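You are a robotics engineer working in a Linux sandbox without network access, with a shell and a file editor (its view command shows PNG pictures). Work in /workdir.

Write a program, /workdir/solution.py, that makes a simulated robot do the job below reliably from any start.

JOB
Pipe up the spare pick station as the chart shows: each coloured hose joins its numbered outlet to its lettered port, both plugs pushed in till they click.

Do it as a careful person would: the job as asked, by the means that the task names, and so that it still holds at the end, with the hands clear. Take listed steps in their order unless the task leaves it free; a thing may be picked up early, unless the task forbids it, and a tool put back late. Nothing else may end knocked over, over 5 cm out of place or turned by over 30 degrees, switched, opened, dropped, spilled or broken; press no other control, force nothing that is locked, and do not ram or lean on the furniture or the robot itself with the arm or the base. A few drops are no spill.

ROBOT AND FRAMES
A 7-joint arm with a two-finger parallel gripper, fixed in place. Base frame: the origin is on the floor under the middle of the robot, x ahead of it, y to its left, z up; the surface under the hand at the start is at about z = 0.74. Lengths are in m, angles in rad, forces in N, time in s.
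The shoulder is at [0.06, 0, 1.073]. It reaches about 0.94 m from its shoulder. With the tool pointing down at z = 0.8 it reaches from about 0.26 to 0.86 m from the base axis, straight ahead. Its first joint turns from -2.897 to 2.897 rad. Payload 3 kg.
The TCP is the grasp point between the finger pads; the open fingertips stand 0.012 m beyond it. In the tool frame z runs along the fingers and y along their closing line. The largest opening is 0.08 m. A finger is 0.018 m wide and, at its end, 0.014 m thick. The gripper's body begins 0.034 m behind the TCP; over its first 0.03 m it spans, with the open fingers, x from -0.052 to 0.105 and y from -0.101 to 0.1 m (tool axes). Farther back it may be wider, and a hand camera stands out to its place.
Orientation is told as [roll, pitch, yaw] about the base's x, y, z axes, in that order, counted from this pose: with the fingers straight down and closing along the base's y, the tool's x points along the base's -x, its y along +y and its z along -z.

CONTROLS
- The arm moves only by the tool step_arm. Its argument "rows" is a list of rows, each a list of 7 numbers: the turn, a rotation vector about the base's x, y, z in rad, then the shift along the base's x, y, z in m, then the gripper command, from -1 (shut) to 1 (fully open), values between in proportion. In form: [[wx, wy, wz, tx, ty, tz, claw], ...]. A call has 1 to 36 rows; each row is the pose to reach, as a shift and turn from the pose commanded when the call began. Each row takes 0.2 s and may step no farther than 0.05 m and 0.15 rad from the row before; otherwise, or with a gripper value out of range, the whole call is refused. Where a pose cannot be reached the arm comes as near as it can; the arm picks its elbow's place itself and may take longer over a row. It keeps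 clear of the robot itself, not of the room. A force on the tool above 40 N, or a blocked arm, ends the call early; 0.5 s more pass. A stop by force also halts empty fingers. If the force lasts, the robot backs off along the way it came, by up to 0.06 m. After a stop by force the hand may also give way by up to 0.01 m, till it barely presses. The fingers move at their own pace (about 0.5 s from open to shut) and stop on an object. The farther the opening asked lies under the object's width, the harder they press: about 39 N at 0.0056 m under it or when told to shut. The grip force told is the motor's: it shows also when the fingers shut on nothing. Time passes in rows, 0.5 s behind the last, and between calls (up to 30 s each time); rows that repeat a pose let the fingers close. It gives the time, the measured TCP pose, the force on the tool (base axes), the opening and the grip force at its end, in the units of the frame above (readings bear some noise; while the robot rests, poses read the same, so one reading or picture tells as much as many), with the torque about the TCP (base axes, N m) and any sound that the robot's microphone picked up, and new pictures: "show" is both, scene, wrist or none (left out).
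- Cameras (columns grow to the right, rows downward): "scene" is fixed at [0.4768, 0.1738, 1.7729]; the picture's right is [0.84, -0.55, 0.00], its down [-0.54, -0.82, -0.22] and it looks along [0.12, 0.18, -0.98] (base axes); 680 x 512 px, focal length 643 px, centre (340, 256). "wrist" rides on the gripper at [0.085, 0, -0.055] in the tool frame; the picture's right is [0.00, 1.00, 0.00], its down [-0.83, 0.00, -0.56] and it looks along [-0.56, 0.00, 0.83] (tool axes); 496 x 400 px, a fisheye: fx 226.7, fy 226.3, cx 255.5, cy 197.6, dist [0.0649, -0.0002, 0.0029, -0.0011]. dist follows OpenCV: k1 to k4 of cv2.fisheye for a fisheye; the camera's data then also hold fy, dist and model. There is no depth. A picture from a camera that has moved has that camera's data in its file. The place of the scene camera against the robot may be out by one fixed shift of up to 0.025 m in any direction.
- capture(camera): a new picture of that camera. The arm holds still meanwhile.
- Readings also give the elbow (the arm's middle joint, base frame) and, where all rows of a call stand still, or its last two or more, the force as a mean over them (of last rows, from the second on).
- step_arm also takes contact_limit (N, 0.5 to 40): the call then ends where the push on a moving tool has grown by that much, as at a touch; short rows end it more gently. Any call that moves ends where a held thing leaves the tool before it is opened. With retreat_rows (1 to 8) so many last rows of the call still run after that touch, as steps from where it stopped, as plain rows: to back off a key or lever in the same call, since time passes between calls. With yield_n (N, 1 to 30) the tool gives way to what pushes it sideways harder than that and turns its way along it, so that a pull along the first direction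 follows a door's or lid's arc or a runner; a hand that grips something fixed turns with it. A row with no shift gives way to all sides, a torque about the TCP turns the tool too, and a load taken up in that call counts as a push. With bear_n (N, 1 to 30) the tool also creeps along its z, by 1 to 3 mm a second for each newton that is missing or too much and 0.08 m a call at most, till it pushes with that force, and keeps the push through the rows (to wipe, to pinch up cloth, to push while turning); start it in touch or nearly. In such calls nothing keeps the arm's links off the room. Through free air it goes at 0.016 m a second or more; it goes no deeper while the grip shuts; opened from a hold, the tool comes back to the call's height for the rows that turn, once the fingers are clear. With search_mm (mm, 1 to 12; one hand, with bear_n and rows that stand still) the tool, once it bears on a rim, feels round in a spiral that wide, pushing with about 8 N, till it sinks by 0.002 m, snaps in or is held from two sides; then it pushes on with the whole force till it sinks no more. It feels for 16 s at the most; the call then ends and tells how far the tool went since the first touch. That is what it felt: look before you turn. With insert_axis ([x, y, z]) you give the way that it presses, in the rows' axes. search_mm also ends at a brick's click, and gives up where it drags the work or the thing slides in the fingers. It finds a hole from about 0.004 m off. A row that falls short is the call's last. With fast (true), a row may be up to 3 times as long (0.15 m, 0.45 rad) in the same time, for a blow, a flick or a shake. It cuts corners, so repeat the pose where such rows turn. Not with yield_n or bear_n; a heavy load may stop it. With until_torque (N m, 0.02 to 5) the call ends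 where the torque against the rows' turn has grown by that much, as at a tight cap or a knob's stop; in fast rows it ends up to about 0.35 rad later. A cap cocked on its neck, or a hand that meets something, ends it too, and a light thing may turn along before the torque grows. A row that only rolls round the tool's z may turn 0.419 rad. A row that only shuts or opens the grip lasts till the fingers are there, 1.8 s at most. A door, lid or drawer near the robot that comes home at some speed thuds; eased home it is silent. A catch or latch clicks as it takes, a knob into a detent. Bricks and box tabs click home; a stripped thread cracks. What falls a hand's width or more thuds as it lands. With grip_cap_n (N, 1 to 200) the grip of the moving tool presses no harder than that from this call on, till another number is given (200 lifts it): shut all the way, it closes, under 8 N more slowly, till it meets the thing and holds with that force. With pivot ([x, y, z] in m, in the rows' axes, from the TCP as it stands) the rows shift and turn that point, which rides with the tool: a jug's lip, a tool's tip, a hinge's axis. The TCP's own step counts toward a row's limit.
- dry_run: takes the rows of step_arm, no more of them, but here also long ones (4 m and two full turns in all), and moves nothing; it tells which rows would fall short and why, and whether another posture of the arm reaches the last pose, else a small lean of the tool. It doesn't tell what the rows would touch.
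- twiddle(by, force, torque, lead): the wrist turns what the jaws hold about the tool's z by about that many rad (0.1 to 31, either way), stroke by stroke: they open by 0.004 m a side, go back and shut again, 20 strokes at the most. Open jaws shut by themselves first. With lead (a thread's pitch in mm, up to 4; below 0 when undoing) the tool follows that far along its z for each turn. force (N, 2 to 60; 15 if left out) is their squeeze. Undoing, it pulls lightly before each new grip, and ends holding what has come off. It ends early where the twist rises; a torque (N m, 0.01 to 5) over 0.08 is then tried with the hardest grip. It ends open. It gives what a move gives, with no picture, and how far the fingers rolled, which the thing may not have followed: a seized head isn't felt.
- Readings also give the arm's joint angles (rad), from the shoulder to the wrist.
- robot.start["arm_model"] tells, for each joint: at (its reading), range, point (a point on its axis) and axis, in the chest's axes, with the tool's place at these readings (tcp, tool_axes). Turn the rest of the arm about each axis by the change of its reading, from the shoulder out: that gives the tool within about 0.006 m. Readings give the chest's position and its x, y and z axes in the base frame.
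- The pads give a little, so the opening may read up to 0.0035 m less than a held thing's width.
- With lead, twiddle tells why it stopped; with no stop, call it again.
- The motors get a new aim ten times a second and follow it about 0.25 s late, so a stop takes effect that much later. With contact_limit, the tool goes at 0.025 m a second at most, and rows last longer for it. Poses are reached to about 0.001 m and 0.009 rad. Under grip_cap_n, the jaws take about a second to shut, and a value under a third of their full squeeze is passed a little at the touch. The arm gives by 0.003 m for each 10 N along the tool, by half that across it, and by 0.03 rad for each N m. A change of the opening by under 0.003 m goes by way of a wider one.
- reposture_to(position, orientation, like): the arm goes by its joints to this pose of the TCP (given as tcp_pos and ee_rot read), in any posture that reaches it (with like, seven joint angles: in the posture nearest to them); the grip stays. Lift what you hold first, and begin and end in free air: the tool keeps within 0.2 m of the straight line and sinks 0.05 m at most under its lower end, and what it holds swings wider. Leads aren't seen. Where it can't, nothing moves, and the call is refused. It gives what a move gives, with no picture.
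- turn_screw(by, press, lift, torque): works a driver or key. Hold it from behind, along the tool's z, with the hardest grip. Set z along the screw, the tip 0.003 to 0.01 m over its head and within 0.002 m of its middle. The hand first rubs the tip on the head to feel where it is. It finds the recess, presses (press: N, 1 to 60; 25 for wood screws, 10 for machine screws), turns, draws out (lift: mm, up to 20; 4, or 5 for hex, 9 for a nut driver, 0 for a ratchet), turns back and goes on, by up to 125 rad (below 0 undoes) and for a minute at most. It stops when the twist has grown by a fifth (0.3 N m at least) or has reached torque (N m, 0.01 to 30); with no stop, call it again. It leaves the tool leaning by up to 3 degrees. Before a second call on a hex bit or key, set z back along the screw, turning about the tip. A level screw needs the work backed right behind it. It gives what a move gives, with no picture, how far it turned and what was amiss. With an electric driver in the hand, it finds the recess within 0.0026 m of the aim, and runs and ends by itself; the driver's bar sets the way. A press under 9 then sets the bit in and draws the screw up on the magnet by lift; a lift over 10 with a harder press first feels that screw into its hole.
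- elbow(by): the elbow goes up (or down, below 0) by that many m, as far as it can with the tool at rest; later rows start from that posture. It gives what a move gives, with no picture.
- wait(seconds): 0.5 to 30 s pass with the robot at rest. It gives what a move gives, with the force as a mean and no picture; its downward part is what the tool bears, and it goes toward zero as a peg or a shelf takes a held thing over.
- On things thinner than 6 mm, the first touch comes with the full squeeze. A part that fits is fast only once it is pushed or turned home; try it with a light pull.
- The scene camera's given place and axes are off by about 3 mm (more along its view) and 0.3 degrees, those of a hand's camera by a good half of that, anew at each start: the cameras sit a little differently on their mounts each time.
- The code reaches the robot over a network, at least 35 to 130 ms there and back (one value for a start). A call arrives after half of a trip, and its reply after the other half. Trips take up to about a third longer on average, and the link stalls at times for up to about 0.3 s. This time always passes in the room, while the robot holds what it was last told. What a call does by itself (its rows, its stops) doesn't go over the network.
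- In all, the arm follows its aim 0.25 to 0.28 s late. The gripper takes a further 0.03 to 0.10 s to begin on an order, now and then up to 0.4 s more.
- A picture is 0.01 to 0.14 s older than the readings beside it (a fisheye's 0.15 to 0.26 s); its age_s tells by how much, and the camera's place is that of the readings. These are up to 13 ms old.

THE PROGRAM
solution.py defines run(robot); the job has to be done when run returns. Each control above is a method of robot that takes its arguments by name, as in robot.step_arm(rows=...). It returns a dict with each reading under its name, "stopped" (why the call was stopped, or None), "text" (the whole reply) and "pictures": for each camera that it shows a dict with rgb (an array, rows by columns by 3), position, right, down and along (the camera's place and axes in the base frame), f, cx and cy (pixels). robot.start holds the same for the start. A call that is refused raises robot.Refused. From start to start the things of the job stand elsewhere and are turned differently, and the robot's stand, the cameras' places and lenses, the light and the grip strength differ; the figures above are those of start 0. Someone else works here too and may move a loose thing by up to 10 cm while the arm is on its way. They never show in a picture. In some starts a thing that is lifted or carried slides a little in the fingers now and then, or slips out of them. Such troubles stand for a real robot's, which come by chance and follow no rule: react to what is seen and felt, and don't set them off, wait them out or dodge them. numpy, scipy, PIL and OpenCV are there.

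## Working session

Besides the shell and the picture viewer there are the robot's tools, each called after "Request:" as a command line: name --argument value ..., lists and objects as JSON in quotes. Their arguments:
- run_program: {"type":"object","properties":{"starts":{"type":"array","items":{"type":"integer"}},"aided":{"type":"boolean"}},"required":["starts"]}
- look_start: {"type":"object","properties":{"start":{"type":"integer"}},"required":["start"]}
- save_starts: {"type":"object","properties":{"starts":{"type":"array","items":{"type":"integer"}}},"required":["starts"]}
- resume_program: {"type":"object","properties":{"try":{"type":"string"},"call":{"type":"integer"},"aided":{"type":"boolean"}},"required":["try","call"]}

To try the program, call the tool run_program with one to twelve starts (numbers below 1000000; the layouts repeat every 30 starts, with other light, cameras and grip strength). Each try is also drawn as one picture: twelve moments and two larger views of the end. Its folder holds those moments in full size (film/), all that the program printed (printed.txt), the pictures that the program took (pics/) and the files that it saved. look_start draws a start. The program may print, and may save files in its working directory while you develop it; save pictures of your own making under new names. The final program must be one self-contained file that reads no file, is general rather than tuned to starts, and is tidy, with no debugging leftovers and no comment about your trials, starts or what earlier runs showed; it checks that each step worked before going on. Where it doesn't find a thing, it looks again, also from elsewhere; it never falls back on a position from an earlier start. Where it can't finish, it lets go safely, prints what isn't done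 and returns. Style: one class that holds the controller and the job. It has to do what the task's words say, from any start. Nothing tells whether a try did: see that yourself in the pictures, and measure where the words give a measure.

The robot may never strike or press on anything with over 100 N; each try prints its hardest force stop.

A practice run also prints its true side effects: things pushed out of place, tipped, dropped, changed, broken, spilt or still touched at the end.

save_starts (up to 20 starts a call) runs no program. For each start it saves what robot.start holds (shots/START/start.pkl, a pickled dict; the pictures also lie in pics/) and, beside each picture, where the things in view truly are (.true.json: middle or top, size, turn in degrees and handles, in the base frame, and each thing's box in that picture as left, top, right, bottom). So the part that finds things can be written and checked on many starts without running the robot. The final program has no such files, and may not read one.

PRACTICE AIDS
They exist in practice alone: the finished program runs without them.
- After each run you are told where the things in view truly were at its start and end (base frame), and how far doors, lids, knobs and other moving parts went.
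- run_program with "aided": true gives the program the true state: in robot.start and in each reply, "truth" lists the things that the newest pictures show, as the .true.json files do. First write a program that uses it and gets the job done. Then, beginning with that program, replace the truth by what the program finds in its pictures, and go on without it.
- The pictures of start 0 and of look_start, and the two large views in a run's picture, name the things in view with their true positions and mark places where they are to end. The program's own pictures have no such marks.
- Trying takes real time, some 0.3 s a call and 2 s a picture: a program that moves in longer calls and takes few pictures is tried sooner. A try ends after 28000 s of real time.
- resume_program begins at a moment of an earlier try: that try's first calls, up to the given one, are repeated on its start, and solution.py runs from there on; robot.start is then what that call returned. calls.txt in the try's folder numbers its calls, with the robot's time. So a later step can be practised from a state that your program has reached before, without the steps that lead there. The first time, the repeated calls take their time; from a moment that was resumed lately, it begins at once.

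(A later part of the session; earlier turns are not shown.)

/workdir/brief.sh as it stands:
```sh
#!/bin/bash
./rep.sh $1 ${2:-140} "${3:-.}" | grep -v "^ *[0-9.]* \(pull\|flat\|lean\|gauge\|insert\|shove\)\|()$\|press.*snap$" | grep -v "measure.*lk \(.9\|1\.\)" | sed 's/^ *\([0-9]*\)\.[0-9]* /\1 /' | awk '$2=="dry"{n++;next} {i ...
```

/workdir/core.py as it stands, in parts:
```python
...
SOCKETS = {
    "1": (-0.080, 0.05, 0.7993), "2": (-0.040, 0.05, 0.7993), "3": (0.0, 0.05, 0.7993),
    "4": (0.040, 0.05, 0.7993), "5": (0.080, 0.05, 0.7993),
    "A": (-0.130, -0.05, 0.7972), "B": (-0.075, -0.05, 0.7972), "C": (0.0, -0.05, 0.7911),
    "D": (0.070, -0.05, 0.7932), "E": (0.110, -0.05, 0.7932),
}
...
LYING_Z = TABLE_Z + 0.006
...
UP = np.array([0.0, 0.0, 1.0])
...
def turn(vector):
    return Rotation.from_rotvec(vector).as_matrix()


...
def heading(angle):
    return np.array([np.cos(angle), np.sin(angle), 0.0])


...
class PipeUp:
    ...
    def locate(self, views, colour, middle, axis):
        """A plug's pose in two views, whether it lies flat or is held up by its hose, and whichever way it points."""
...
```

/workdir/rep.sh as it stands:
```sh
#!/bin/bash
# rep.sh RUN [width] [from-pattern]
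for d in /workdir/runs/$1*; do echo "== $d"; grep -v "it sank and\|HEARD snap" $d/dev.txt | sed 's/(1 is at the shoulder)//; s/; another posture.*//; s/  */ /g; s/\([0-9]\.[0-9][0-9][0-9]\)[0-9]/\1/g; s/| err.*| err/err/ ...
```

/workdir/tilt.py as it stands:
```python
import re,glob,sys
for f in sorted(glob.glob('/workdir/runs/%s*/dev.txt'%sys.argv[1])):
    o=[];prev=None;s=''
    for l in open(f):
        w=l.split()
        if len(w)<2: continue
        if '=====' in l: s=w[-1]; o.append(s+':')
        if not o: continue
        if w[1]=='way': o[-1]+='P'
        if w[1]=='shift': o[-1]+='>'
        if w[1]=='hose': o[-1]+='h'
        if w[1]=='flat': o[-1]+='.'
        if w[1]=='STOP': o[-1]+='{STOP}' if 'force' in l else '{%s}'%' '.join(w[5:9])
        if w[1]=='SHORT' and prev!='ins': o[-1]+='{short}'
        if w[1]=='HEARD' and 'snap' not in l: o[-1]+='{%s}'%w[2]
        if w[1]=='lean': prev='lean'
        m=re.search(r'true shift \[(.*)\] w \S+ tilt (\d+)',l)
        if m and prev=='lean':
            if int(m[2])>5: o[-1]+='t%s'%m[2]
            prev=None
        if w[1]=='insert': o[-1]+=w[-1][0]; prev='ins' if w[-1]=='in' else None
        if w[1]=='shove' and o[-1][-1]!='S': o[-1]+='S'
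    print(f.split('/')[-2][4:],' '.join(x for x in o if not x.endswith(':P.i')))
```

```bash
cd /workdir && cp core.py core_v7.py; python3 tilt.py 032; for d in runs/032*; do echo == $d; grep -h "where\|elbow\|leant\|unplug\|Trace\|Error" $d/dev.txt | sed 's/  */ /g; s/ 0\./ ./g; s/\[0\./[./g; s/-0\./-./g' | cut -c1-150; grep -h " seat " $d/dev.txt | awk '{printf "%s:%.1f,%.1f,%.1f ",$3,substr($4,2),$5,$6}'; echo; done
```

```text
start31 1:>P.i E:>P.t12rrroP.t6i 4:P.t6i C:{pop}i C:P.t10rro>>P.t7i
start35 E:>P.t10i C:>P..i
start36 B:P..i E:>P.i 3:h{pop}rri 3:PP>P.i
start37 1:>P.t7rri B:P..i D:>P.i E:>P..i 3:>P.i 4:PP.i 5:>P.i C:>>P.t6i
start39 1:>P.i
start43 2:P.t6rri B:P.t7i 4:P.o>P.t6rri C:P.t6i
== runs/032_start31
 166.4 elbow [ .64 .37 -.53 1.99 .26 .84 -.61] [ .3 .33 -.18 1.99 .09 .83 -.5 ] [ . -. .]
 225.7 elbow [ 1.39 .48 -.56 1.85 .32 .91 1.75] [ 1.21 .44 -.36 1.85 .2 .88 1.82] [. . .]
 658.7 where carry0 [ .405 -.016 .998] ([ .336 -.039 .773] 3)
 662.3 where carry1 [.143 .038 .895] ([ .02 -.109 .752] 56)
 663.8 where carry2 [.088 .053 .868] ([ .013 -.11 .752] 59)
 675.8 where in [.088 .055 .816] ([-.004 -.113 .756] 42)
 681.9 where out [.094 .057 .999] ([-.004 -.113 .756] 42)
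 753.9 unplug .0020 .0115 8.7100
 754.9 unplug .0040 .0104 10.1100
 755.8 unplug .0060 .0092 11.8100
 756.8 unplug .0080 .0010 -.0900
 761.0 elbow [ .25 .55 .32 1.67 -.21 .96 -2.06] [ .25 .55 .32 1.66 -.21 .96 -2.06] [-. . .]
 769.3 where carry0 [ .403 -.014 1. ] ([ .342 -.045 .775] 1)
 772.9 where carry1 [.144 .034 .894] ([ .21 -.054 .748] 75)
 774.4 where carry2 [.088 .054 .865] ([ .187 -.054 .748] 73)
 788.3 where in [.088 .055 .815] ([ .193 -.054 .748] 73)
 794.4 where out [.094 .055 .999] ([ .193 -.054 .748] 73)
 909.5 elbow [ .08 .38 .36 1.94 -.18 .84 -2. ] [ .08 .38 .36 1.94 -.18 .84 -2. ] [ . -. -.]
1:0.7,0.8,0.0 2:0.7,0.9,0.1 A:0.7,1.0,0.8 B:0.4,0.7,0.5 D:0.9,0.7,0.1 E:0.0,0.7,0.3 3:0.8,0.1,0.2 4:0.4,0.9,0.5 5:0.4,0.8,0.1 C:0.4,0.3,0.3 
== runs/032_start35
 68.0 elbow [ .6 -.42 .48 2.84 .3 .69 -.18] [ .91 -.38 .14 2.85 .09 .67 -.03] [ . . -.]
 134.6 elbow [ .48 .19 -.58 2.22 .16 .76 -1.41] [ .48 .19 -.58 2.22 .15 .76 -1.41] [ . -. .]
 235.4 elbow [ .41 -.36 .52 2.79 .28 .69 1.33] [ .41 -.36 .52 2.79 .28 .69 1.33] [-. . -.]
 288.8 elbow [ .47 -.01 -.46 2.46 . .7 -. ] [ .47 -.01 -.45 2.46 . .7 -. ] [ . . -.]
 397.7 elbow [ .57 -.31 .54 2.74 .25 .69 -.17] [ .57 -.31 .54 2.74 .25 .69 -.17] [-. . -.]
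 545.4 elbow [ .86 -.46 .49 2.87 .33 .71 .68] [ 1.1 -.42 .22 2.88 .15 .68 .81] [-. . .]
 557.9 where carry0 [ .296 -.002 .999]
 561.0 where carry1 [.142 .04 .893] ([ .242 -.064 .752] 57)
 563.5 where carry2 [.089 .058 .87 ] ([ .203 -.057 .749] 72)
 574.6 where in [.087 .057 .816] ([ .217 -.063 .746] 85)
 579.7 where out [.105 .073 .999] ([ .217 -.063 .746] 85)
1:0.3,0.7,0.7 2:0.7,0.9,0.0 A:0.3,0.9,0.0 B:0.4,0.6,0.7 D:0.9,0.8,0.5 E:0.0,0.7,0.2 3:0.6,0.6,0.5 4:0.6,0.5,0.6 5:0.3,0.8,0.4 C:0.6,0.2,0.1 
== runs/032_start36
 140.0 elbow [ .37 .36 -.48 2. .22 .84 -1. ] [ .36 .36 -.48 2. .22 .84 -1. ] [ . -. -.]
 302.0 elbow [ .65 .33 -.58 2.06 .24 .83 -.75] [ .65 .33 -.58 2.06 .24 .83 -.75] [ . .001 -. ]
 529.1 unplug .0020 .0118 6.5100
 530.0 unplug .0040 .0117 11.3100
 531.0 unplug .0060 .0098 11.6100
 532.0 unplug .0080 .0025 .6100
 536.3 elbow [ .77 .09 -.5 2.34 .07 .72 -1.09] [ .76 .09 -.5 2.34 .07 .72 -1.1 ] [ . . -.]
 747.4 elbow [ .05 -.27 1.13 2.58 .37 .71 .4 ] [ .24 -.2 .93 2.59 .25 .69 .49] [-.001 . . ]
 758.7 where carry0 [.395 .008 .999] ([ .379 -.039 .772] 11)
 762.3 where carry1 [.143 .034 .895] ([ .274 -.021 .752] 57)
 764.0 where carry2 [.087 .058 .87 ] ([ .145 -.126 .752] 56)
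 774.9 where in [.087 .058 .816] ([ .163 -.15 .752] 60)
 779.7 where out [.103 .072 1. ] ([ .163 -.15 .752] 60)
 849.0 elbow [-.14 -.02 .41 2.47 . .68 -1.01] [-.14 -.02 .41 2.47 . .68 -1.01] [. . .]
1:0.0,0.9,0.0 2:0.8,0.9,0.2 A:0.0,0.9,0.3 B:0.7,0.4,0.4 D:0.3,0.8,0.4 E:0.0,0.9,0.2 3:0.7,0.8,0.7 4:0.8,0.9,0.6 5:0.3,0.9,0.3 C:0.6,0.2,0.9 
== runs/032_start37
 102.7 elbow [ .61 -.36 .42 2.8 .24 .69 -.17] [ .61 -.36 .42 2.8 .24 .69 -.17] [-. -. .]
 185.5 elbow [ .45 .96 -.57 1.05 .48 1.24 1.76] [ .45 .96 -.57 1.05 .48 1.25 1.76] [. .001 . ]
 306.5 elbow [ .37 -.11 .41 2.58 .08 .67 1.55] [ .36 -.11 .41 2.58 .08 .67 1.55] [ . -. .]
 510.0 elbow [ .47 -.03 .5 2.48 .02 .69 .26] [ .47 -.03 .5 2.48 .02 .69 .26] [-. -. -.]
 758.1 elbow [ .58 -.34 .55 2.77 .28 .69 .64] [ .58 -.34 .55 2.77 .28 .69 .64] [-. -. .]
 768.5 where carry0 [.396 .008 .999]
 771.6 where carry1 [.143 .036 .894]
 773.4 where carry2 [.086 .056 .867]
 786.4 where in [.087 .057 .815] ([ .206 -.042 .747] 75)
 792.3 where out [.104 .072 .999] ([ .206 -.042 .747] 75)
1:0.7,0.8,0.7 2:0.7,0.9,0.1 A:0.0,0.9,0.0 B:0.6,0.6,0.7 D:0.8,0.8,0.2 E:0.0,0.8,0.2 3:0.8,0.7,0.7 4:0.4,0.9,0.8 5:0.7,0.9,0.6 C:0.6,0.4,0.7 
== runs/032_start39
 168.7 elbow [ .41 .31 -.59 2.09 .24 .81 -1.37] [ .41 .31 -.6 2.09 .24 .81 -1.37] [ . -. .001]
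 295.7 elbow [ .22 -.18 .68 2.62 .18 .68 1.81] [ .22 -.18 .68 2.62 .18 .68 1.81] [ . -. -.]
 406.1 elbow [ .61 -.52 .78 2.84 .53 .76 .69] [ .87 -.43 .48 2.85 .31 .7 .85] [-. . .]
 556.7 elbow [ .75 -.22 .42 2.68 .15 .67 .29] [ .75 -.22 .42 2.68 .15 .67 .29] [. . .]
 567.0 where carry0 [ .294 -.003 .999]
 570.2 where carry1 [.145 .043 .89 ] ([ .251 -.062 .751] 57)
 572.0 where carry2 [.086 .056 .866] ([ .216 -.063 .752] 56)
 582.0 where in [.087 .057 .816] ([ .222 -.088 .746] 81)
 586.4 where out [.103 .073 1. ] ([ .222 -.088 .746] 81)
 612.1 elbow [ .56 -.12 -.44 2.57 -.08 .68 -2.24] [ .56 -.11 -.45 2.57 -.08 .68 -2.24] [ . -. -.]
1:0.0,0.6,0.0 2:0.7,0.9,0.1 A:0.7,0.9,0.0 B:0.8,0.8,0.7 D:0.7,0.9,0.5 E:0.0,0.8,0.1 3:0.8,0.7,0.6 4:0.3,0.9,0.5 5:0.7,0.9,0.6 C:0.6,0.3,1.0 
== runs/032_start43
 68.1 elbow [ .51 .12 .42 2.31 -.07 .72 .19] [ .51 .12 .42 2.31 -.07 .73 .19] [. . .]
 553.5 elbow [-.05 .35 .4 2. -.19 .83 -1.52] [-.05 .35 .4 1.99 -.19 .84 -1.52] [. . .]
 631.2 where carry0 [.393 .002 .997] ([ .324 -.033 .773] 5)
 634.8 where carry1 [.144 .035 .894] ([ .21 -.117 .752] 57)
 636.5 where carry2 [.086 .057 .867] ([ .205 -.057 .752] 58)
 648.5 where in [.087 .057 .816] ([ .208 -.066 .748] 73)
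 654.9 where out [.09 .061 1.002] ([ .208 -.066 .748] 73)
 673.3 elbow [ .68 .26 -.36 2.11 .13 .79 -2.12] [ .68 .26 -.36 2.11 .13 .79 -2.12] [ . -. .]
1:0.6,0.8,0.1 2:0.7,0.9,0.7 A:0.5,0.9,0.5 B:0.3,0.7,0.7 D:0.9,0.7,0.5 E:0.0,0.6,0.2 3:0.7,0.7,0.4 4:0.4,0.7,0.6 5:0.5,0.8,0.3 C:0.4,0.3,0.7 
```

```bash
cd /workdir && ./brief.sh 032_start36 170 "===== green 3" 48; ./brief.sh 032_start37 170 "===== yellow 4" 9; ./brief.sh 032_start31 170 "===== black C" 30
```

```text
== /workdir/runs/032_start36
434 ===== green 3
437 plugs green .240 .030 (([ .261 -.009] [ .991 -.134]))
529 unplug .002 .011 6.510
530 unplug .004 .011 11.310
531 unplug .006 .009 11.610
532 HEARD pop
532 unplug .008 .002 .610
536 elbow [ .77 .09 -.5 2.34 .07 .72 -1.09] [ .76 .09 -.5 2.34 .07 .72 -1.1 ] [ . . -.]
549 press 3/0.8[-2 0 9]
552 press 3/0.7[-1 -1 7]
569 ===== green 3
573 plugs green .240 .030 (([ .264 -.015] [ .952 -.307]))
577 ways (1.260 1.740 1.900)
577 way 44.000 -7.427 .009 .012
588 plugs green .240 .030 (([ .264 -.016] [ .946 -.325]))
593 ways (1.960)
593 way 51.000 -21.252 .006 .034
604 plugs green .240 .030 (([ .264 -.016] [ .951 -.31 ]))
609 shift [ .313 -.104] [ .966 -.259] 90.000 (False -.250) .007 3 .047 .173
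625 plugs green .240 .030 (([ .256 -.137] [ .616 -.787]))
633 ways (0.180 .440 .470 .700 .700 .940 .940 .300 .560 .560 .820 .820 1.060 1.060)
633 way 44.000 .000 .010 .042
666 ===== yellow 4
669 plugs yellow .240 .030 (([.251 .013] [ .971 -.237]))
674 ways (0.560 .850 1.040 .300 1.010 .560 1.680 .820 1.200)
674 way 51.000 .000 .013 .020
703 ===== black 5
707 plugs black .240 .030 (([ .201 -.169] [ .982 -.191]))
715 measure black err [505.6 -9.1 .3] yaw -80.1 z .745 pitch 10.2 lk -.41
715 measure black err [-486.6 108.8 .3] yaw -68.6 z .746 pitch -3.3 lk -.39
726 plugs black -.240 .030 (([-.271 .176] [-.115 .993]) ([-.292 -.102] [-.276 -.961]))
735 measure black err [ 2.1 -.1 -.5] yaw 5.7 z .745 pitch -1.8 lk .78
735 ways (0.180 .440 .450 .700 1.250 .940)
735 way 44.000 .000 .010 .091
747 elbow [ .05 -.27 1.13 2.58 .37 .71 .4 ] [ .24 -.2 .93 2.59 .25 .69 .49] [-.001 . . ]
(dry x2) 758 where carry0 [.395 .008 .999] ([ .379 -.039 .772] 11)
762 where carry1 [.143 .034 .895] ([ .274 -.021 .752] 57)
764 where carry2 [.087 .058 .87 ] ([ .145 -.126 .752] 56)
774 where in [.087 .058 .816] ([ .163 -.15 .752] 60)
779 where out [.103 .072 1. ] ([ .163 -.15 .752] 60)
779 ===== black C
783 plugs black .240 .030 (([ .202 -.17 ] [ .987 -.158]))
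790 measure black err [ 45.3 -19.8 -5.8] yaw 41.5 z .745 pitch 18.0 lk -.31
790 measure black err [-39.8 23.1 -5.9] yaw 46.3 z .746 pitch -16.3 lk -.34
814 plugs black .100 .130 (([ .168 -.16 ] [ .77 -.638]))
823 measure black err [14.1 -1. -7.3] yaw -11.3 z .744 pitch 3.9 lk .28
823 measure black err [-9.6 3.8 -5.2] yaw 14.5 z .747 pitch -10.1 lk .10
== /workdir/runs/032_start37
612 ===== yellow 4
618 plugs yellow .240 .030 (([.248 .038] [ .999 -.041]))
623 ways (0.800 1.080 1.080 1.310 .360 .760 .860 .890 1.450 1.600 1.940)
623 way 51.000 .000 .011 .023
635 plugs yellow .240 .030 (([.248 .037] [ .999 -.033]))
640 ways (1.300 1.150 1.560 .870 1.450 1.590 1.940)
640 way 51.000 -14.729 .011 .019
676 ===== black 5
== /workdir/runs/032_start31
681 ===== black C
(dry x9) 753 unplug .002 .011 8.710
754 unplug .004 .010 10.110
755 unplug .006 .009 11.810
756 HEARD pop
756 unplug .008 .001 -.090
761 elbow [ .25 .55 .32 1.67 -.21 .96 -2.06] [ .25 .55 .32 1.66 -.21 .96 -2.06] [-. . .]
(dry x17) 769 where carry0 [ .403 -.014 1. ] ([ .342 -.045 .775] 1)
772 where carry1 [.144 .034 .894] ([ .21 -.054 .748] 75)
774 where carry2 [.088 .054 .865] ([ .187 -.054 .748] 73)
788 where in [.088 .055 .815] ([ .193 -.054 .748] 73)
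791 SHORT .028 .003 [ .27 1.43 .4 .44 .09 1.9 -2.42] 
794 where out [.094 .055 .999] ([ .193 -.054 .748] 73)
794 ===== black C
798 plugs black .240 .030 (([ .191 -.055] [ .998 -.066]))
804 measure black err [ .2 -.1 -.2] yaw 7.0 z .748 pitch -25.0 lk .79
804 measure black err [3.7 .2 .4] yaw 11.6 z .747 pitch 16.9 lk .73
804 ways (0.770 1.010 .930 .850 1.290 1.340 1.480 1.610 1.610)
804 way 51.000 .000 .005 .090
824 press 3/0.7[-1 1 6]
827 press 3/0.5[1 0 7]
838 press 3/2.2[0 2 2] 6/3.5[-1 1 6] 8/4.5[0 0 9] 11/5.8[-1 1 15] 14/8.5[ 0 2 16] 18/11.0[-2 1 17] 20/13.1[-2 0 18]
853 plugs black .240 .030 (([.231 .001] [.938 .347]))
858 measure black err [ 1.2 -.3 -1.4] yaw 11.4 z .744 pitch -4.5 lk .88
858 measure black err [ 2.4 .4 -.9] yaw 14.5 z .745 pitch -1.9 lk .62
858 shift [ .277 -.022] [ .94 -.342] 90.000 (False 0) 0 3 .038 .919
874 plugs black .240 .030 (([ .215 -.018] [.958 .286]))
880 measure black err [ 1. -.2 -.7] yaw 9.6 z .745 pitch -1.5 lk .84
880 measure black err [ 2.7 .3 -.7] yaw 12.3 z .745 pitch -3.4 lk .64
```

```bash
cd /workdir && ./rep.sh 032_start36 170 "===== green 3" | sed -n 3,14p; ./brief.sh 032_start36 150 "===== black C" 24 | tail -16;  awk '$1>576 && $1<598' runs/032_start36/calls_dev.txt | cut -c1-150;  awk '$1>623 && $1<632' runs/032_start37/calls_dev.txt | cut -c1-150; ./brief.sh 032_start31 150 "===== black C" 40 | tail -10
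```

```text
 437.9 plugs green .240 .030 (([ .261 -.009] [ .991 -.134]))
 443.3 measure green err [ 1.5 -1. -2.1] yaw 4.2 z .743 pitch 2.9 lk .91
 443.3 measure green err [ 3. 1. -2.1] yaw 5.0 z .744 pitch -2.4 lk .91
 443.3 ways ()
 456.2 hose ()
 467.0 plugs green -.240 .030 ()
 479.9 plugs green .100 .130 ()
 485.1 plugs green .200 -.080 ()
 489.8 plugs green .060 -.100 ()
 502.2 plugs green -.200 -.080 ()
 509.3 plugs green -.100 .130 ()
 514.5 plugs green -.060 -.100 ()
831 plugs black .200 -.080 (([ .164 -.151] [ .645 -.764]))
839 measure black err [2.5 .4 .7] yaw -12.2 z .751 pitch 26.0 lk .73
839 ways (0.000 .260 .260 .520 .520 .760 .760 .300 .560 .560 .820 .820 1.060 1.060)
839 way 51.000 .000 .031 .135
849 elbow [-.14 -.02 .41 2.47 . .68 -1.01] [-.14 -.02 .41 2.47 . .68 -1.01] [. . .]
874 seated 12ABDE345C
888 seat 1 (0.020 .873 .039)
888 seat 2 (0.769 .930 .152)
888 seat A (0.000 .866 .300)
888 seat B (0.653 .437 .383)
888 seat D (0.312 .754 .390)
888 seat E (0.000 .873 .160)
888 seat 3 (0.749 .802 .653)
888 seat 4 (0.775 .936 .625)
888 seat 5 (0.265 .905 .327)
888 seat C (0.575 .222 .901)
 577.5 5 [0.271 0.041 0.847] F [0.2, 0.4, 0.5] w 0.0191 q [ 0.52  0.69 -0.38  1.76 -0.02  0.66 -1.8 ] {}
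 579.5 6 [ 0.257 -0.013  0.797] F [-0.3, -0.9, 0.3] w 0.0191 q [ 1.    0.94 -0.8   1.91 -0.32  0.59 -1.19] {}
 580.5 2 [ 0.257 -0.013  0.797] F [0.15, 0.3, 0.15] w 0.0191 q [ 1.    0.94 -0.8   1.91 -0.32  0.59 -1.2 ] {}
 581.7 3 [ 0.258 -0.014  0.846] F [-0.4, 0.6, -0.5] w 0.0191 q [ 1.03  0.83 -0.85  1.95 -0.36  0.64 -1.23] {}
 583.4 6 [ 0.258 -0.014  1.039] F [-0.4, 0.0, -0.3] w 0.0191 q [ 1.22  0.49 -1.06  1.92 -0.47  0.94 -1.39] {}
 588.0 7 [0.234 0.03  0.97 ] F [-0.7, 0.1, 0.2] w 0.0191 q [ 0.23  0.32 -0.    1.98 -0.63  0.69 -1.66] {}
 590.9 6 [ 0.237 -0.065  0.843] F [0.1, -0.3, 0.8] w 0.0191 q [ 0.13  0.42 -0.03  2.18 -0.49  0.51 -1.5 ] {}
 593.2 5 [0.272 0.041 0.847] F [-0.16, 0.38, -0.09] w 0.0191 q [ 0.15  0.65  0.03  1.74 -0.41  0.72 -1.54] {}
 595.4 6 [ 0.258 -0.014  0.795] F [0.8, 0.4, 0.2] w 0.0191 q [ 0.47  0.76 -0.25  1.77 -0.66  0.89 -0.89] {}
 597.4 7 [ 0.258 -0.012  0.761] F [-1.5, 0.5, 11.2] w 0.019 q [ 0.46  0.83 -0.24  1.74 -0.66  0.86 -0.85] {}
 623.5 5 [0.241 0.093 0.845] F [0.4, -0.9, 0.4] w 0.0193 q [ 0.27  0.67 -0.14  1.75 -0.24  0.6  -1.96] {}
 626.2 4 [0.241 0.036 0.797] F [-0.07, -0.53, -0.2] w 0.0193 q [ 0.77  0.82 -0.71  2.   -0.65  0.18 -1.37] {}
 627.2 2 [0.241 0.036 0.797] F [-0.14, -0.27, -0.13] w 0.0193 q [ 0.77  0.82 -0.71  2.   -0.65  0.18 -1.37] {}
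 628.5 3 [0.241 0.037 0.847] F [0.0, 0.6, 0.2] w 0.0193 q [ 0.78  0.69 -0.72  2.04 -0.67  0.25 -1.43] {}
 631.3 6 [0.242 0.04  1.04 ] F [-0.26, -0.18, -0.04] w 0.0193 q [ 0.84  0.27 -0.74  2.02 -0.66  0.62 -1.67] {}
880 shift [ .265 -.049] [ .883 -.469] 90.000 (False 0) 0 3 .025 .355
895 plugs black .240 .030 (([ .223 -.037] [.983 .185]))
900 measure black err [2.8 .5 .3] yaw 22.9 z .747 pitch 13.4 lk .75
900 ways (0.000 .260 .260 .520 .520 .760 .760 1.020 1.210 1.230 1.510 1.340 1.780 1.340)
900 way 51.000 .000 .014 .075
909 elbow [ .08 .38 .36 1.94 -.18 .84 -2. ] [ .08 .38 .36 1.94 -.18 .84 -2. ] [ . -. -.]
936 seated 12ABDE345C
951 seat 1 (0.684 .832 .029)
951 seat 2 (0.735 .918 .099)
951 seat A (0.712 .958 .843)
```

```bash
cd /workdir && cat > land.py <<'E'
import pickle,glob,sys,re,numpy as np
from core import SOCKETS
np.set_printoptions(precision=3,suppress=True,linewidth=200)
pairs=[a.split(':') for a in sys.argv[2:]]
for d in sorted(glob.glob('runs/%s*'%sys.argv[1])):
  L=pickle.load(open(d+'/log.pkl','rb')); dev=open(d+'/dev.txt').read(); o=[]
  for col,first in pairs:
    if '===== %s %s'%(col,first) not in dev: continue
    part=dev[dev.index('===== %s %s'%(col,first)):]; ln=re.search(r'lean (\S+ \S+)',part)
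    for p in L:
        if first in p['seated'] and p['cam']=='wrist':
            T=[((t['centre']-p['origin'])@p['frame'],t) for t in p['truth'] if t['name']==col+' hose plug']
            T=[x for x in T if x[0][2]<.79]
            if T:
                r=T[0][0]-SOCKETS[first]
                o.append('%s %-7s r%.2f a%4.0f y%4.0f t%2d |'%(first,ln[1].replace('0.5000','.5'),np.hypot(*r[:2]),np.degrees(np.arctan2(r[1],r[0])),(T[0][1]['yaw']+135+90)%180-90,T[0][1]['tilt'])); break
  print(d[5:8],d.split('start')[1],L[-1]['origin'][:2].round(2),*o)
E
python3 land.py '03[12]' yellow:D green:E black:5
```

```text
031 31 [0.55 0.36] D 285 1   r0.21 a  34 y  15 t76 | E 300 1   r0.12 a  -9 y -58 t90 | 5 30 0    r0.14 a -39 y -27 t77 |
031 32 [0.44 0.26] D 285 1   r0.19 a  22 y -19 t90 | E 300 1   r0.15 a  11 y -25 t90 | 5 45 0    r0.15 a  -9 y  28 t90 |
031 34 [0.44 0.33] D 285 1   r0.20 a  20 y  -6 t86 | E 300 1   r0.11 a -47 y -64 t74 | 5 45 0    r0.14 a  -5 y  35 t90 |
031 35 [0.44 0.19] D 285 1   r0.17 a  32 y -10 t90 | E 300 1   r0.09 a   5 y -57 t85 | 5 45 1    r0.14 a  19 y  52 t90 |
031 36 [0.51 0.26] D 285 1   r0.20 a  22 y   1 t74 | E 300 1   r0.16 a  10 y -24 t90 | 5 45 0    r0.18 a -37 y   0 t85 |
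031 37 [0.51 0.19] D 285 1   r0.19 a   2 y -28 t86 | E 300 1   r0.16 a  12 y -21 t90 | 5 45 0    r0.20 a -86 y -55 t50 |
031 39 [0.44 0.19] D 285 1   r0.20 a  22 y  -7 t87 | E 300 1   r0.16 a  10 y -21 t90 | 5 45 1    r0.14 a  43 y  80 t89 |
031 40 [0.4  0.29] D 285 1   r0.19 a  25 y  -9 t90 | E 300 1   r0.12 a   2 y -47 t90 | 5 45 1    r0.16 a  -2 y  32 t90 |
031 41 [0.48 0.22] D 285 1   r0.21 a  45 y  24 t88 | E 300 1   r0.11 a  -1 y -59 t90 | 5 45 0    r0.17 a -34 y  10 t87 |
031 43 [0.55 0.29] D 285 1   r0.19 a  23 y -15 t90 | E 300 1   r0.13 a  11 y -41 t90 | 5 45 0    r0.10 a  82 y -42 t74 |
031 44 [0.51 0.33] D 285 1   r0.20 a  23 y  -6 t88 | E 300 1   r0.11 a -23 y -62 t90 | 5 45 0    r0.18 a -61 y -17 t55 |
031 45 [0.55 0.29] D 285 1   r0.20 a  31 y  -2 t88 | E 300 1   r0.11 a  -0 y -57 t90 | 5 45 0    r0.18 a -41 y  -6 t74 |
032 31 [0.55 0.36] D 285 1   r0.20 a  16 y  -6 t74 | E 300 1   r0.17 a   9 y -39 t88 | 5 30 0    r0.18 a-117 y -68 t42 |
032 35 [0.44 0.19] D 285 1   r0.17 a  27 y -14 t90 | E 300 1   r0.13 a  10 y -33 t90 | 5 45 1    r0.18 a -39 y  -5 t85 |
032 36 [0.51 0.26] D 285 1   r0.20 a  16 y  -9 t74 | E 300 1   r0.16 a  15 y -16 t90 | 5 45 0    r0.22 a -67 y -45 t60 |
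032 37 [0.51 0.19] D 285 1   r0.20 a  24 y  -2 t86 | E 300 1   r0.11 a -14 y -64 t90 | 5 45 0    r0.16 a -36 y   5 t75 |
032 39 [0.44 0.19] D 285 1   r0.20 a  25 y   8 t73 | E 300 1   r0.17 a  16 y -12 t90 | 5 45 1    r0.20 a -44 y -12 t81 |
032 43 [0.55 0.29] D 285 1   r0.19 a  22 y -14 t90 | E 300 1   r0.08 a -76 y  79 t71 | 5 45 0    r0.17 a -42 y  -4 t73 |
```

```bash
cd /workdir && cat t_loc.py; nproc; python3 - <<'E'
import pickle
L=pickle.load(open('runs/032_start31/log.pkl','rb'))
print([t for t in L[20]['truth'] if 'plug' in t['name']][:2])
E
```

```text
from core import *
import core,pickle,glob,sys
np.set_printoptions(precision=3,suppress=True,linewidth=200)
a=PipeUp.__new__(PipeUp); out=[]
a.debug=lambda *v: out.append('%.2f/%.2f'%(v[2][2],v[3][2]))
for run in sorted(glob.glob('runs/030_*')):
    L=[p for p in pickle.load(open(f'{run}/log.pkl','rb')) if p['cam']=='wrist' and p['tag'].startswith('close')]
    for p,q in zip(L[::2],L[1::2]):
        a.origin,a.frame=p['origin'],p['frame']; V=[{**x,'rgb':np.float32(x['rgb'])} for x in (p,q)]
        c=(p['tool'][0]+q['tool'][0])/2
        T=[t for t in p['truth'] if t['name'].endswith('plug') and t['centre'][2]<.78]
        t=min(T,key=lambda t:np.linalg.norm((t['centre']-c)[:2])); col=t['name'].split()[0]
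        if np.linalg.norm((t['centre']-c)[:2])>.04 or (col!='black' and len(sys.argv)<2): continue
        ax=unit(p['tool'][1][:,0]*[1,1,0]); ax=heading(np.radians(t['yaw']+90)); ax*=np.sign(ax@p['tool'][1][:,0])
        m=np.r_[t['centre'][:2],LYING_Z]
        out.clear(); r=a.locate(V,col,m,ax)
        print(run[9:],col,out,None if r is None else ((r[0]+.0025*r[1]-t['centre'])*1000).round(1),None if r is None else (r[1]@a.frame).round(2))
2
[{'name': 'blue hose plug', 'centre': [0.34, 0.549, 0.748], 'size': [0.012, 0.012, 0.039], 'yaw': 68.0, 'tilt': 73, 'foot_top_z': [0.735, 0.762]}, {'name': 'blue hose plug', 'centre': [0.525, 0.455, 0.809], 'size': [0.012, 0.012, 0.039], 'yaw': 112.0, 'tilt': 0, 'foot_top_z': [0.789, 0.828]}]
```

```bash
cd /workdir && cat > t_loc2.py <<'E'
from core import *
import core,pickle,glob,sys
a=PipeUp.__new__(PipeUp); a.debug=lambda *v: None
cases=[]
for run in sorted(glob.glob('runs/03[012]_*')):
    L=[p for p in pickle.load(open(f'{run}/log.pkl','rb')) if p['cam']=='wrist' and p['tag'].startswith('close')]
    for p,q in zip(L[::2],L[1::2]):
        c=(p['tool'][0]+q['tool'][0])/2
        T=[t for t in p['truth'] if t['name'].endswith('plug') and t['centre'][2]<.78]
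        if not T: continue
        t=min(T,key=lambda t:np.linalg.norm((t['centre']-c)[:2])); col=t['name'].split()[0]
        if np.linalg.norm((t['centre']-c)[:2])>.03: continue
        cases.append((run[5:],col,p,q,t))
pickle.dump(cases,open('loc_cases.pkl','wb'))
print(len(cases),sum(c[4]['tilt']<87 for c in cases),sum(c[1]=='black' for c in cases))
E
python3 t_loc2.py
cat > t_loc3.py <<'E'
from core import *
import core,pickle,glob,sys,time
np.set_printoptions(precision=1,suppress=True,linewidth=200)
a=PipeUp.__new__(PipeUp); a.debug=lambda *v: None
rng=np.random.default_rng(0); E=[]
for run,col,p,q,t in pickle.load(open('loc_cases.pkl','rb')):
    if not eval(sys.argv[1]): continue
    a.origin,a.frame=p['origin'],p['frame']; V=[{**x,'rgb':np.float32(x['rgb'])} for x in (p,q)]
    ax=heading(np.radians(t['yaw']+90)); ax*=np.sign(ax@p['tool'][1][:,0])
    m=np.r_[t['centre'][:2]+rng.normal(0,.002,2),LYING_Z]
    r=a.locate(V,col,m,turn(rng.normal(0,.1)*UP)@ax)
    if r is None: print(run,col,t['tilt'],None); continue
    e=(r[0]+.0025*r[1]-t['centre'])@np.c_[ax,np.cross(UP,ax),UP]*1000
    pitch=np.degrees(np.arcsin(r[1][2])); yaw=np.degrees(np.arctan2(np.cross(ax,r[1])[2],ax@r[1]))
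    E.append([*e,pitch-(t['tilt']-90),yaw])
    if len(sys.argv)>2: print(run[1:3],run[-2:],col[:3],'true %d z %.1f'%(t['tilt']-90,(t['centre'][2]-.74)*1000),'fit %.0f z %.1f'%(pitch,(r[0][2]-.74)*1000),e,'yaw %.0f'%yaw)
E=np.array(E); print(len(E),'mean',E.mean(0),'sd',E.std(0),'max',abs(E).max(0))
E
time python3 t_loc3.py "t['tilt']<87 and col=='black'" v; python3 t_loc3.py "t['tilt']<87 and col!='black'"
```

```text
303 77 66
30 t0 bla true -34 z 13.0 fit -34 z 14.7 [-0.   0.2  0.3] yaw 176
30 21 bla true -26 z 11.0 fit -28 z 12.3 [ 0.8 -0.3  0.1] yaw -8
30 26 bla true -23 z 10.0 fit -24 z 11.3 [0.6 0.5 0.3] yaw 6
31 31 bla true -15 z 8.0 fit -14 z 8.0 [ 1.5  0.6 -0.7] yaw -6
031_start31 black 77 None
31 36 bla true -5 z 6.0 fit 0 z 6.0 [ 1. -1.  0.] yaw 0
031_start43 black 74 None
31 44 bla true -35 z 13.0 fit -38 z 15.3 [0.  0.2 0.8] yaw 5
31 45 bla true -16 z 8.0 fit -16 z 8.8 [ 1.2 -0.6  0.1] yaw 4
32 31 bla true -17 z 8.0 fit -21 z 10.2 [ 0.6 -0.1  1.3] yaw 7
32 31 bla true -5 z 6.0 fit 0 z 6.0 [1.7 0.1 0. ] yaw 11
32 31 bla true -4 z 6.0 fit 0 z 6.0 [1.3 0.1 0. ] yaw 9
32 31 bla true -17 z 8.0 fit -20 z 9.9 [ 1.1 -0.2  1. ] yaw 19
32 35 bla true -5 z 6.0 fit 0 z 6.0 [ 1.1 -0.7  0. ] yaw 2
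32 36 bla true -30 z 12.0 fit -30 z 13.0 [ 1.3 -0.7 -0.2] yaw -17
32 36 bla true -30 z 12.0 fit -31 z 13.2 [ 1.2 -0.9 -0.1] yaw -17
32 37 bla true -15 z 8.0 fit -13 z 8.1 [ 1.   0.5 -0.4] yaw 6
32 39 bla true -9 z 7.0 fit -12 z 7.3 [ 0.7  0.2 -0.2] yaw 0
32 43 bla true -17 z 8.0 fit -23 z 10.9 [0.5 0.2 1.9] yaw 4
17 mean [ 0.9 -0.1  0.2 -0.1 11.9] sd [ 0.5  0.5  0.6  3.3 42.1] max [  1.7   1.    1.9   6.3 176.2]
58 mean [  1.   -0.1   0.   -0.5 -14.9] sd [ 0.5  0.5  0.6  2.5 19.9] max [ 2.   1.   1.4  7.  93.2]
real	0m13.315s
user	0m13.262s
sys	0m0.212s
```

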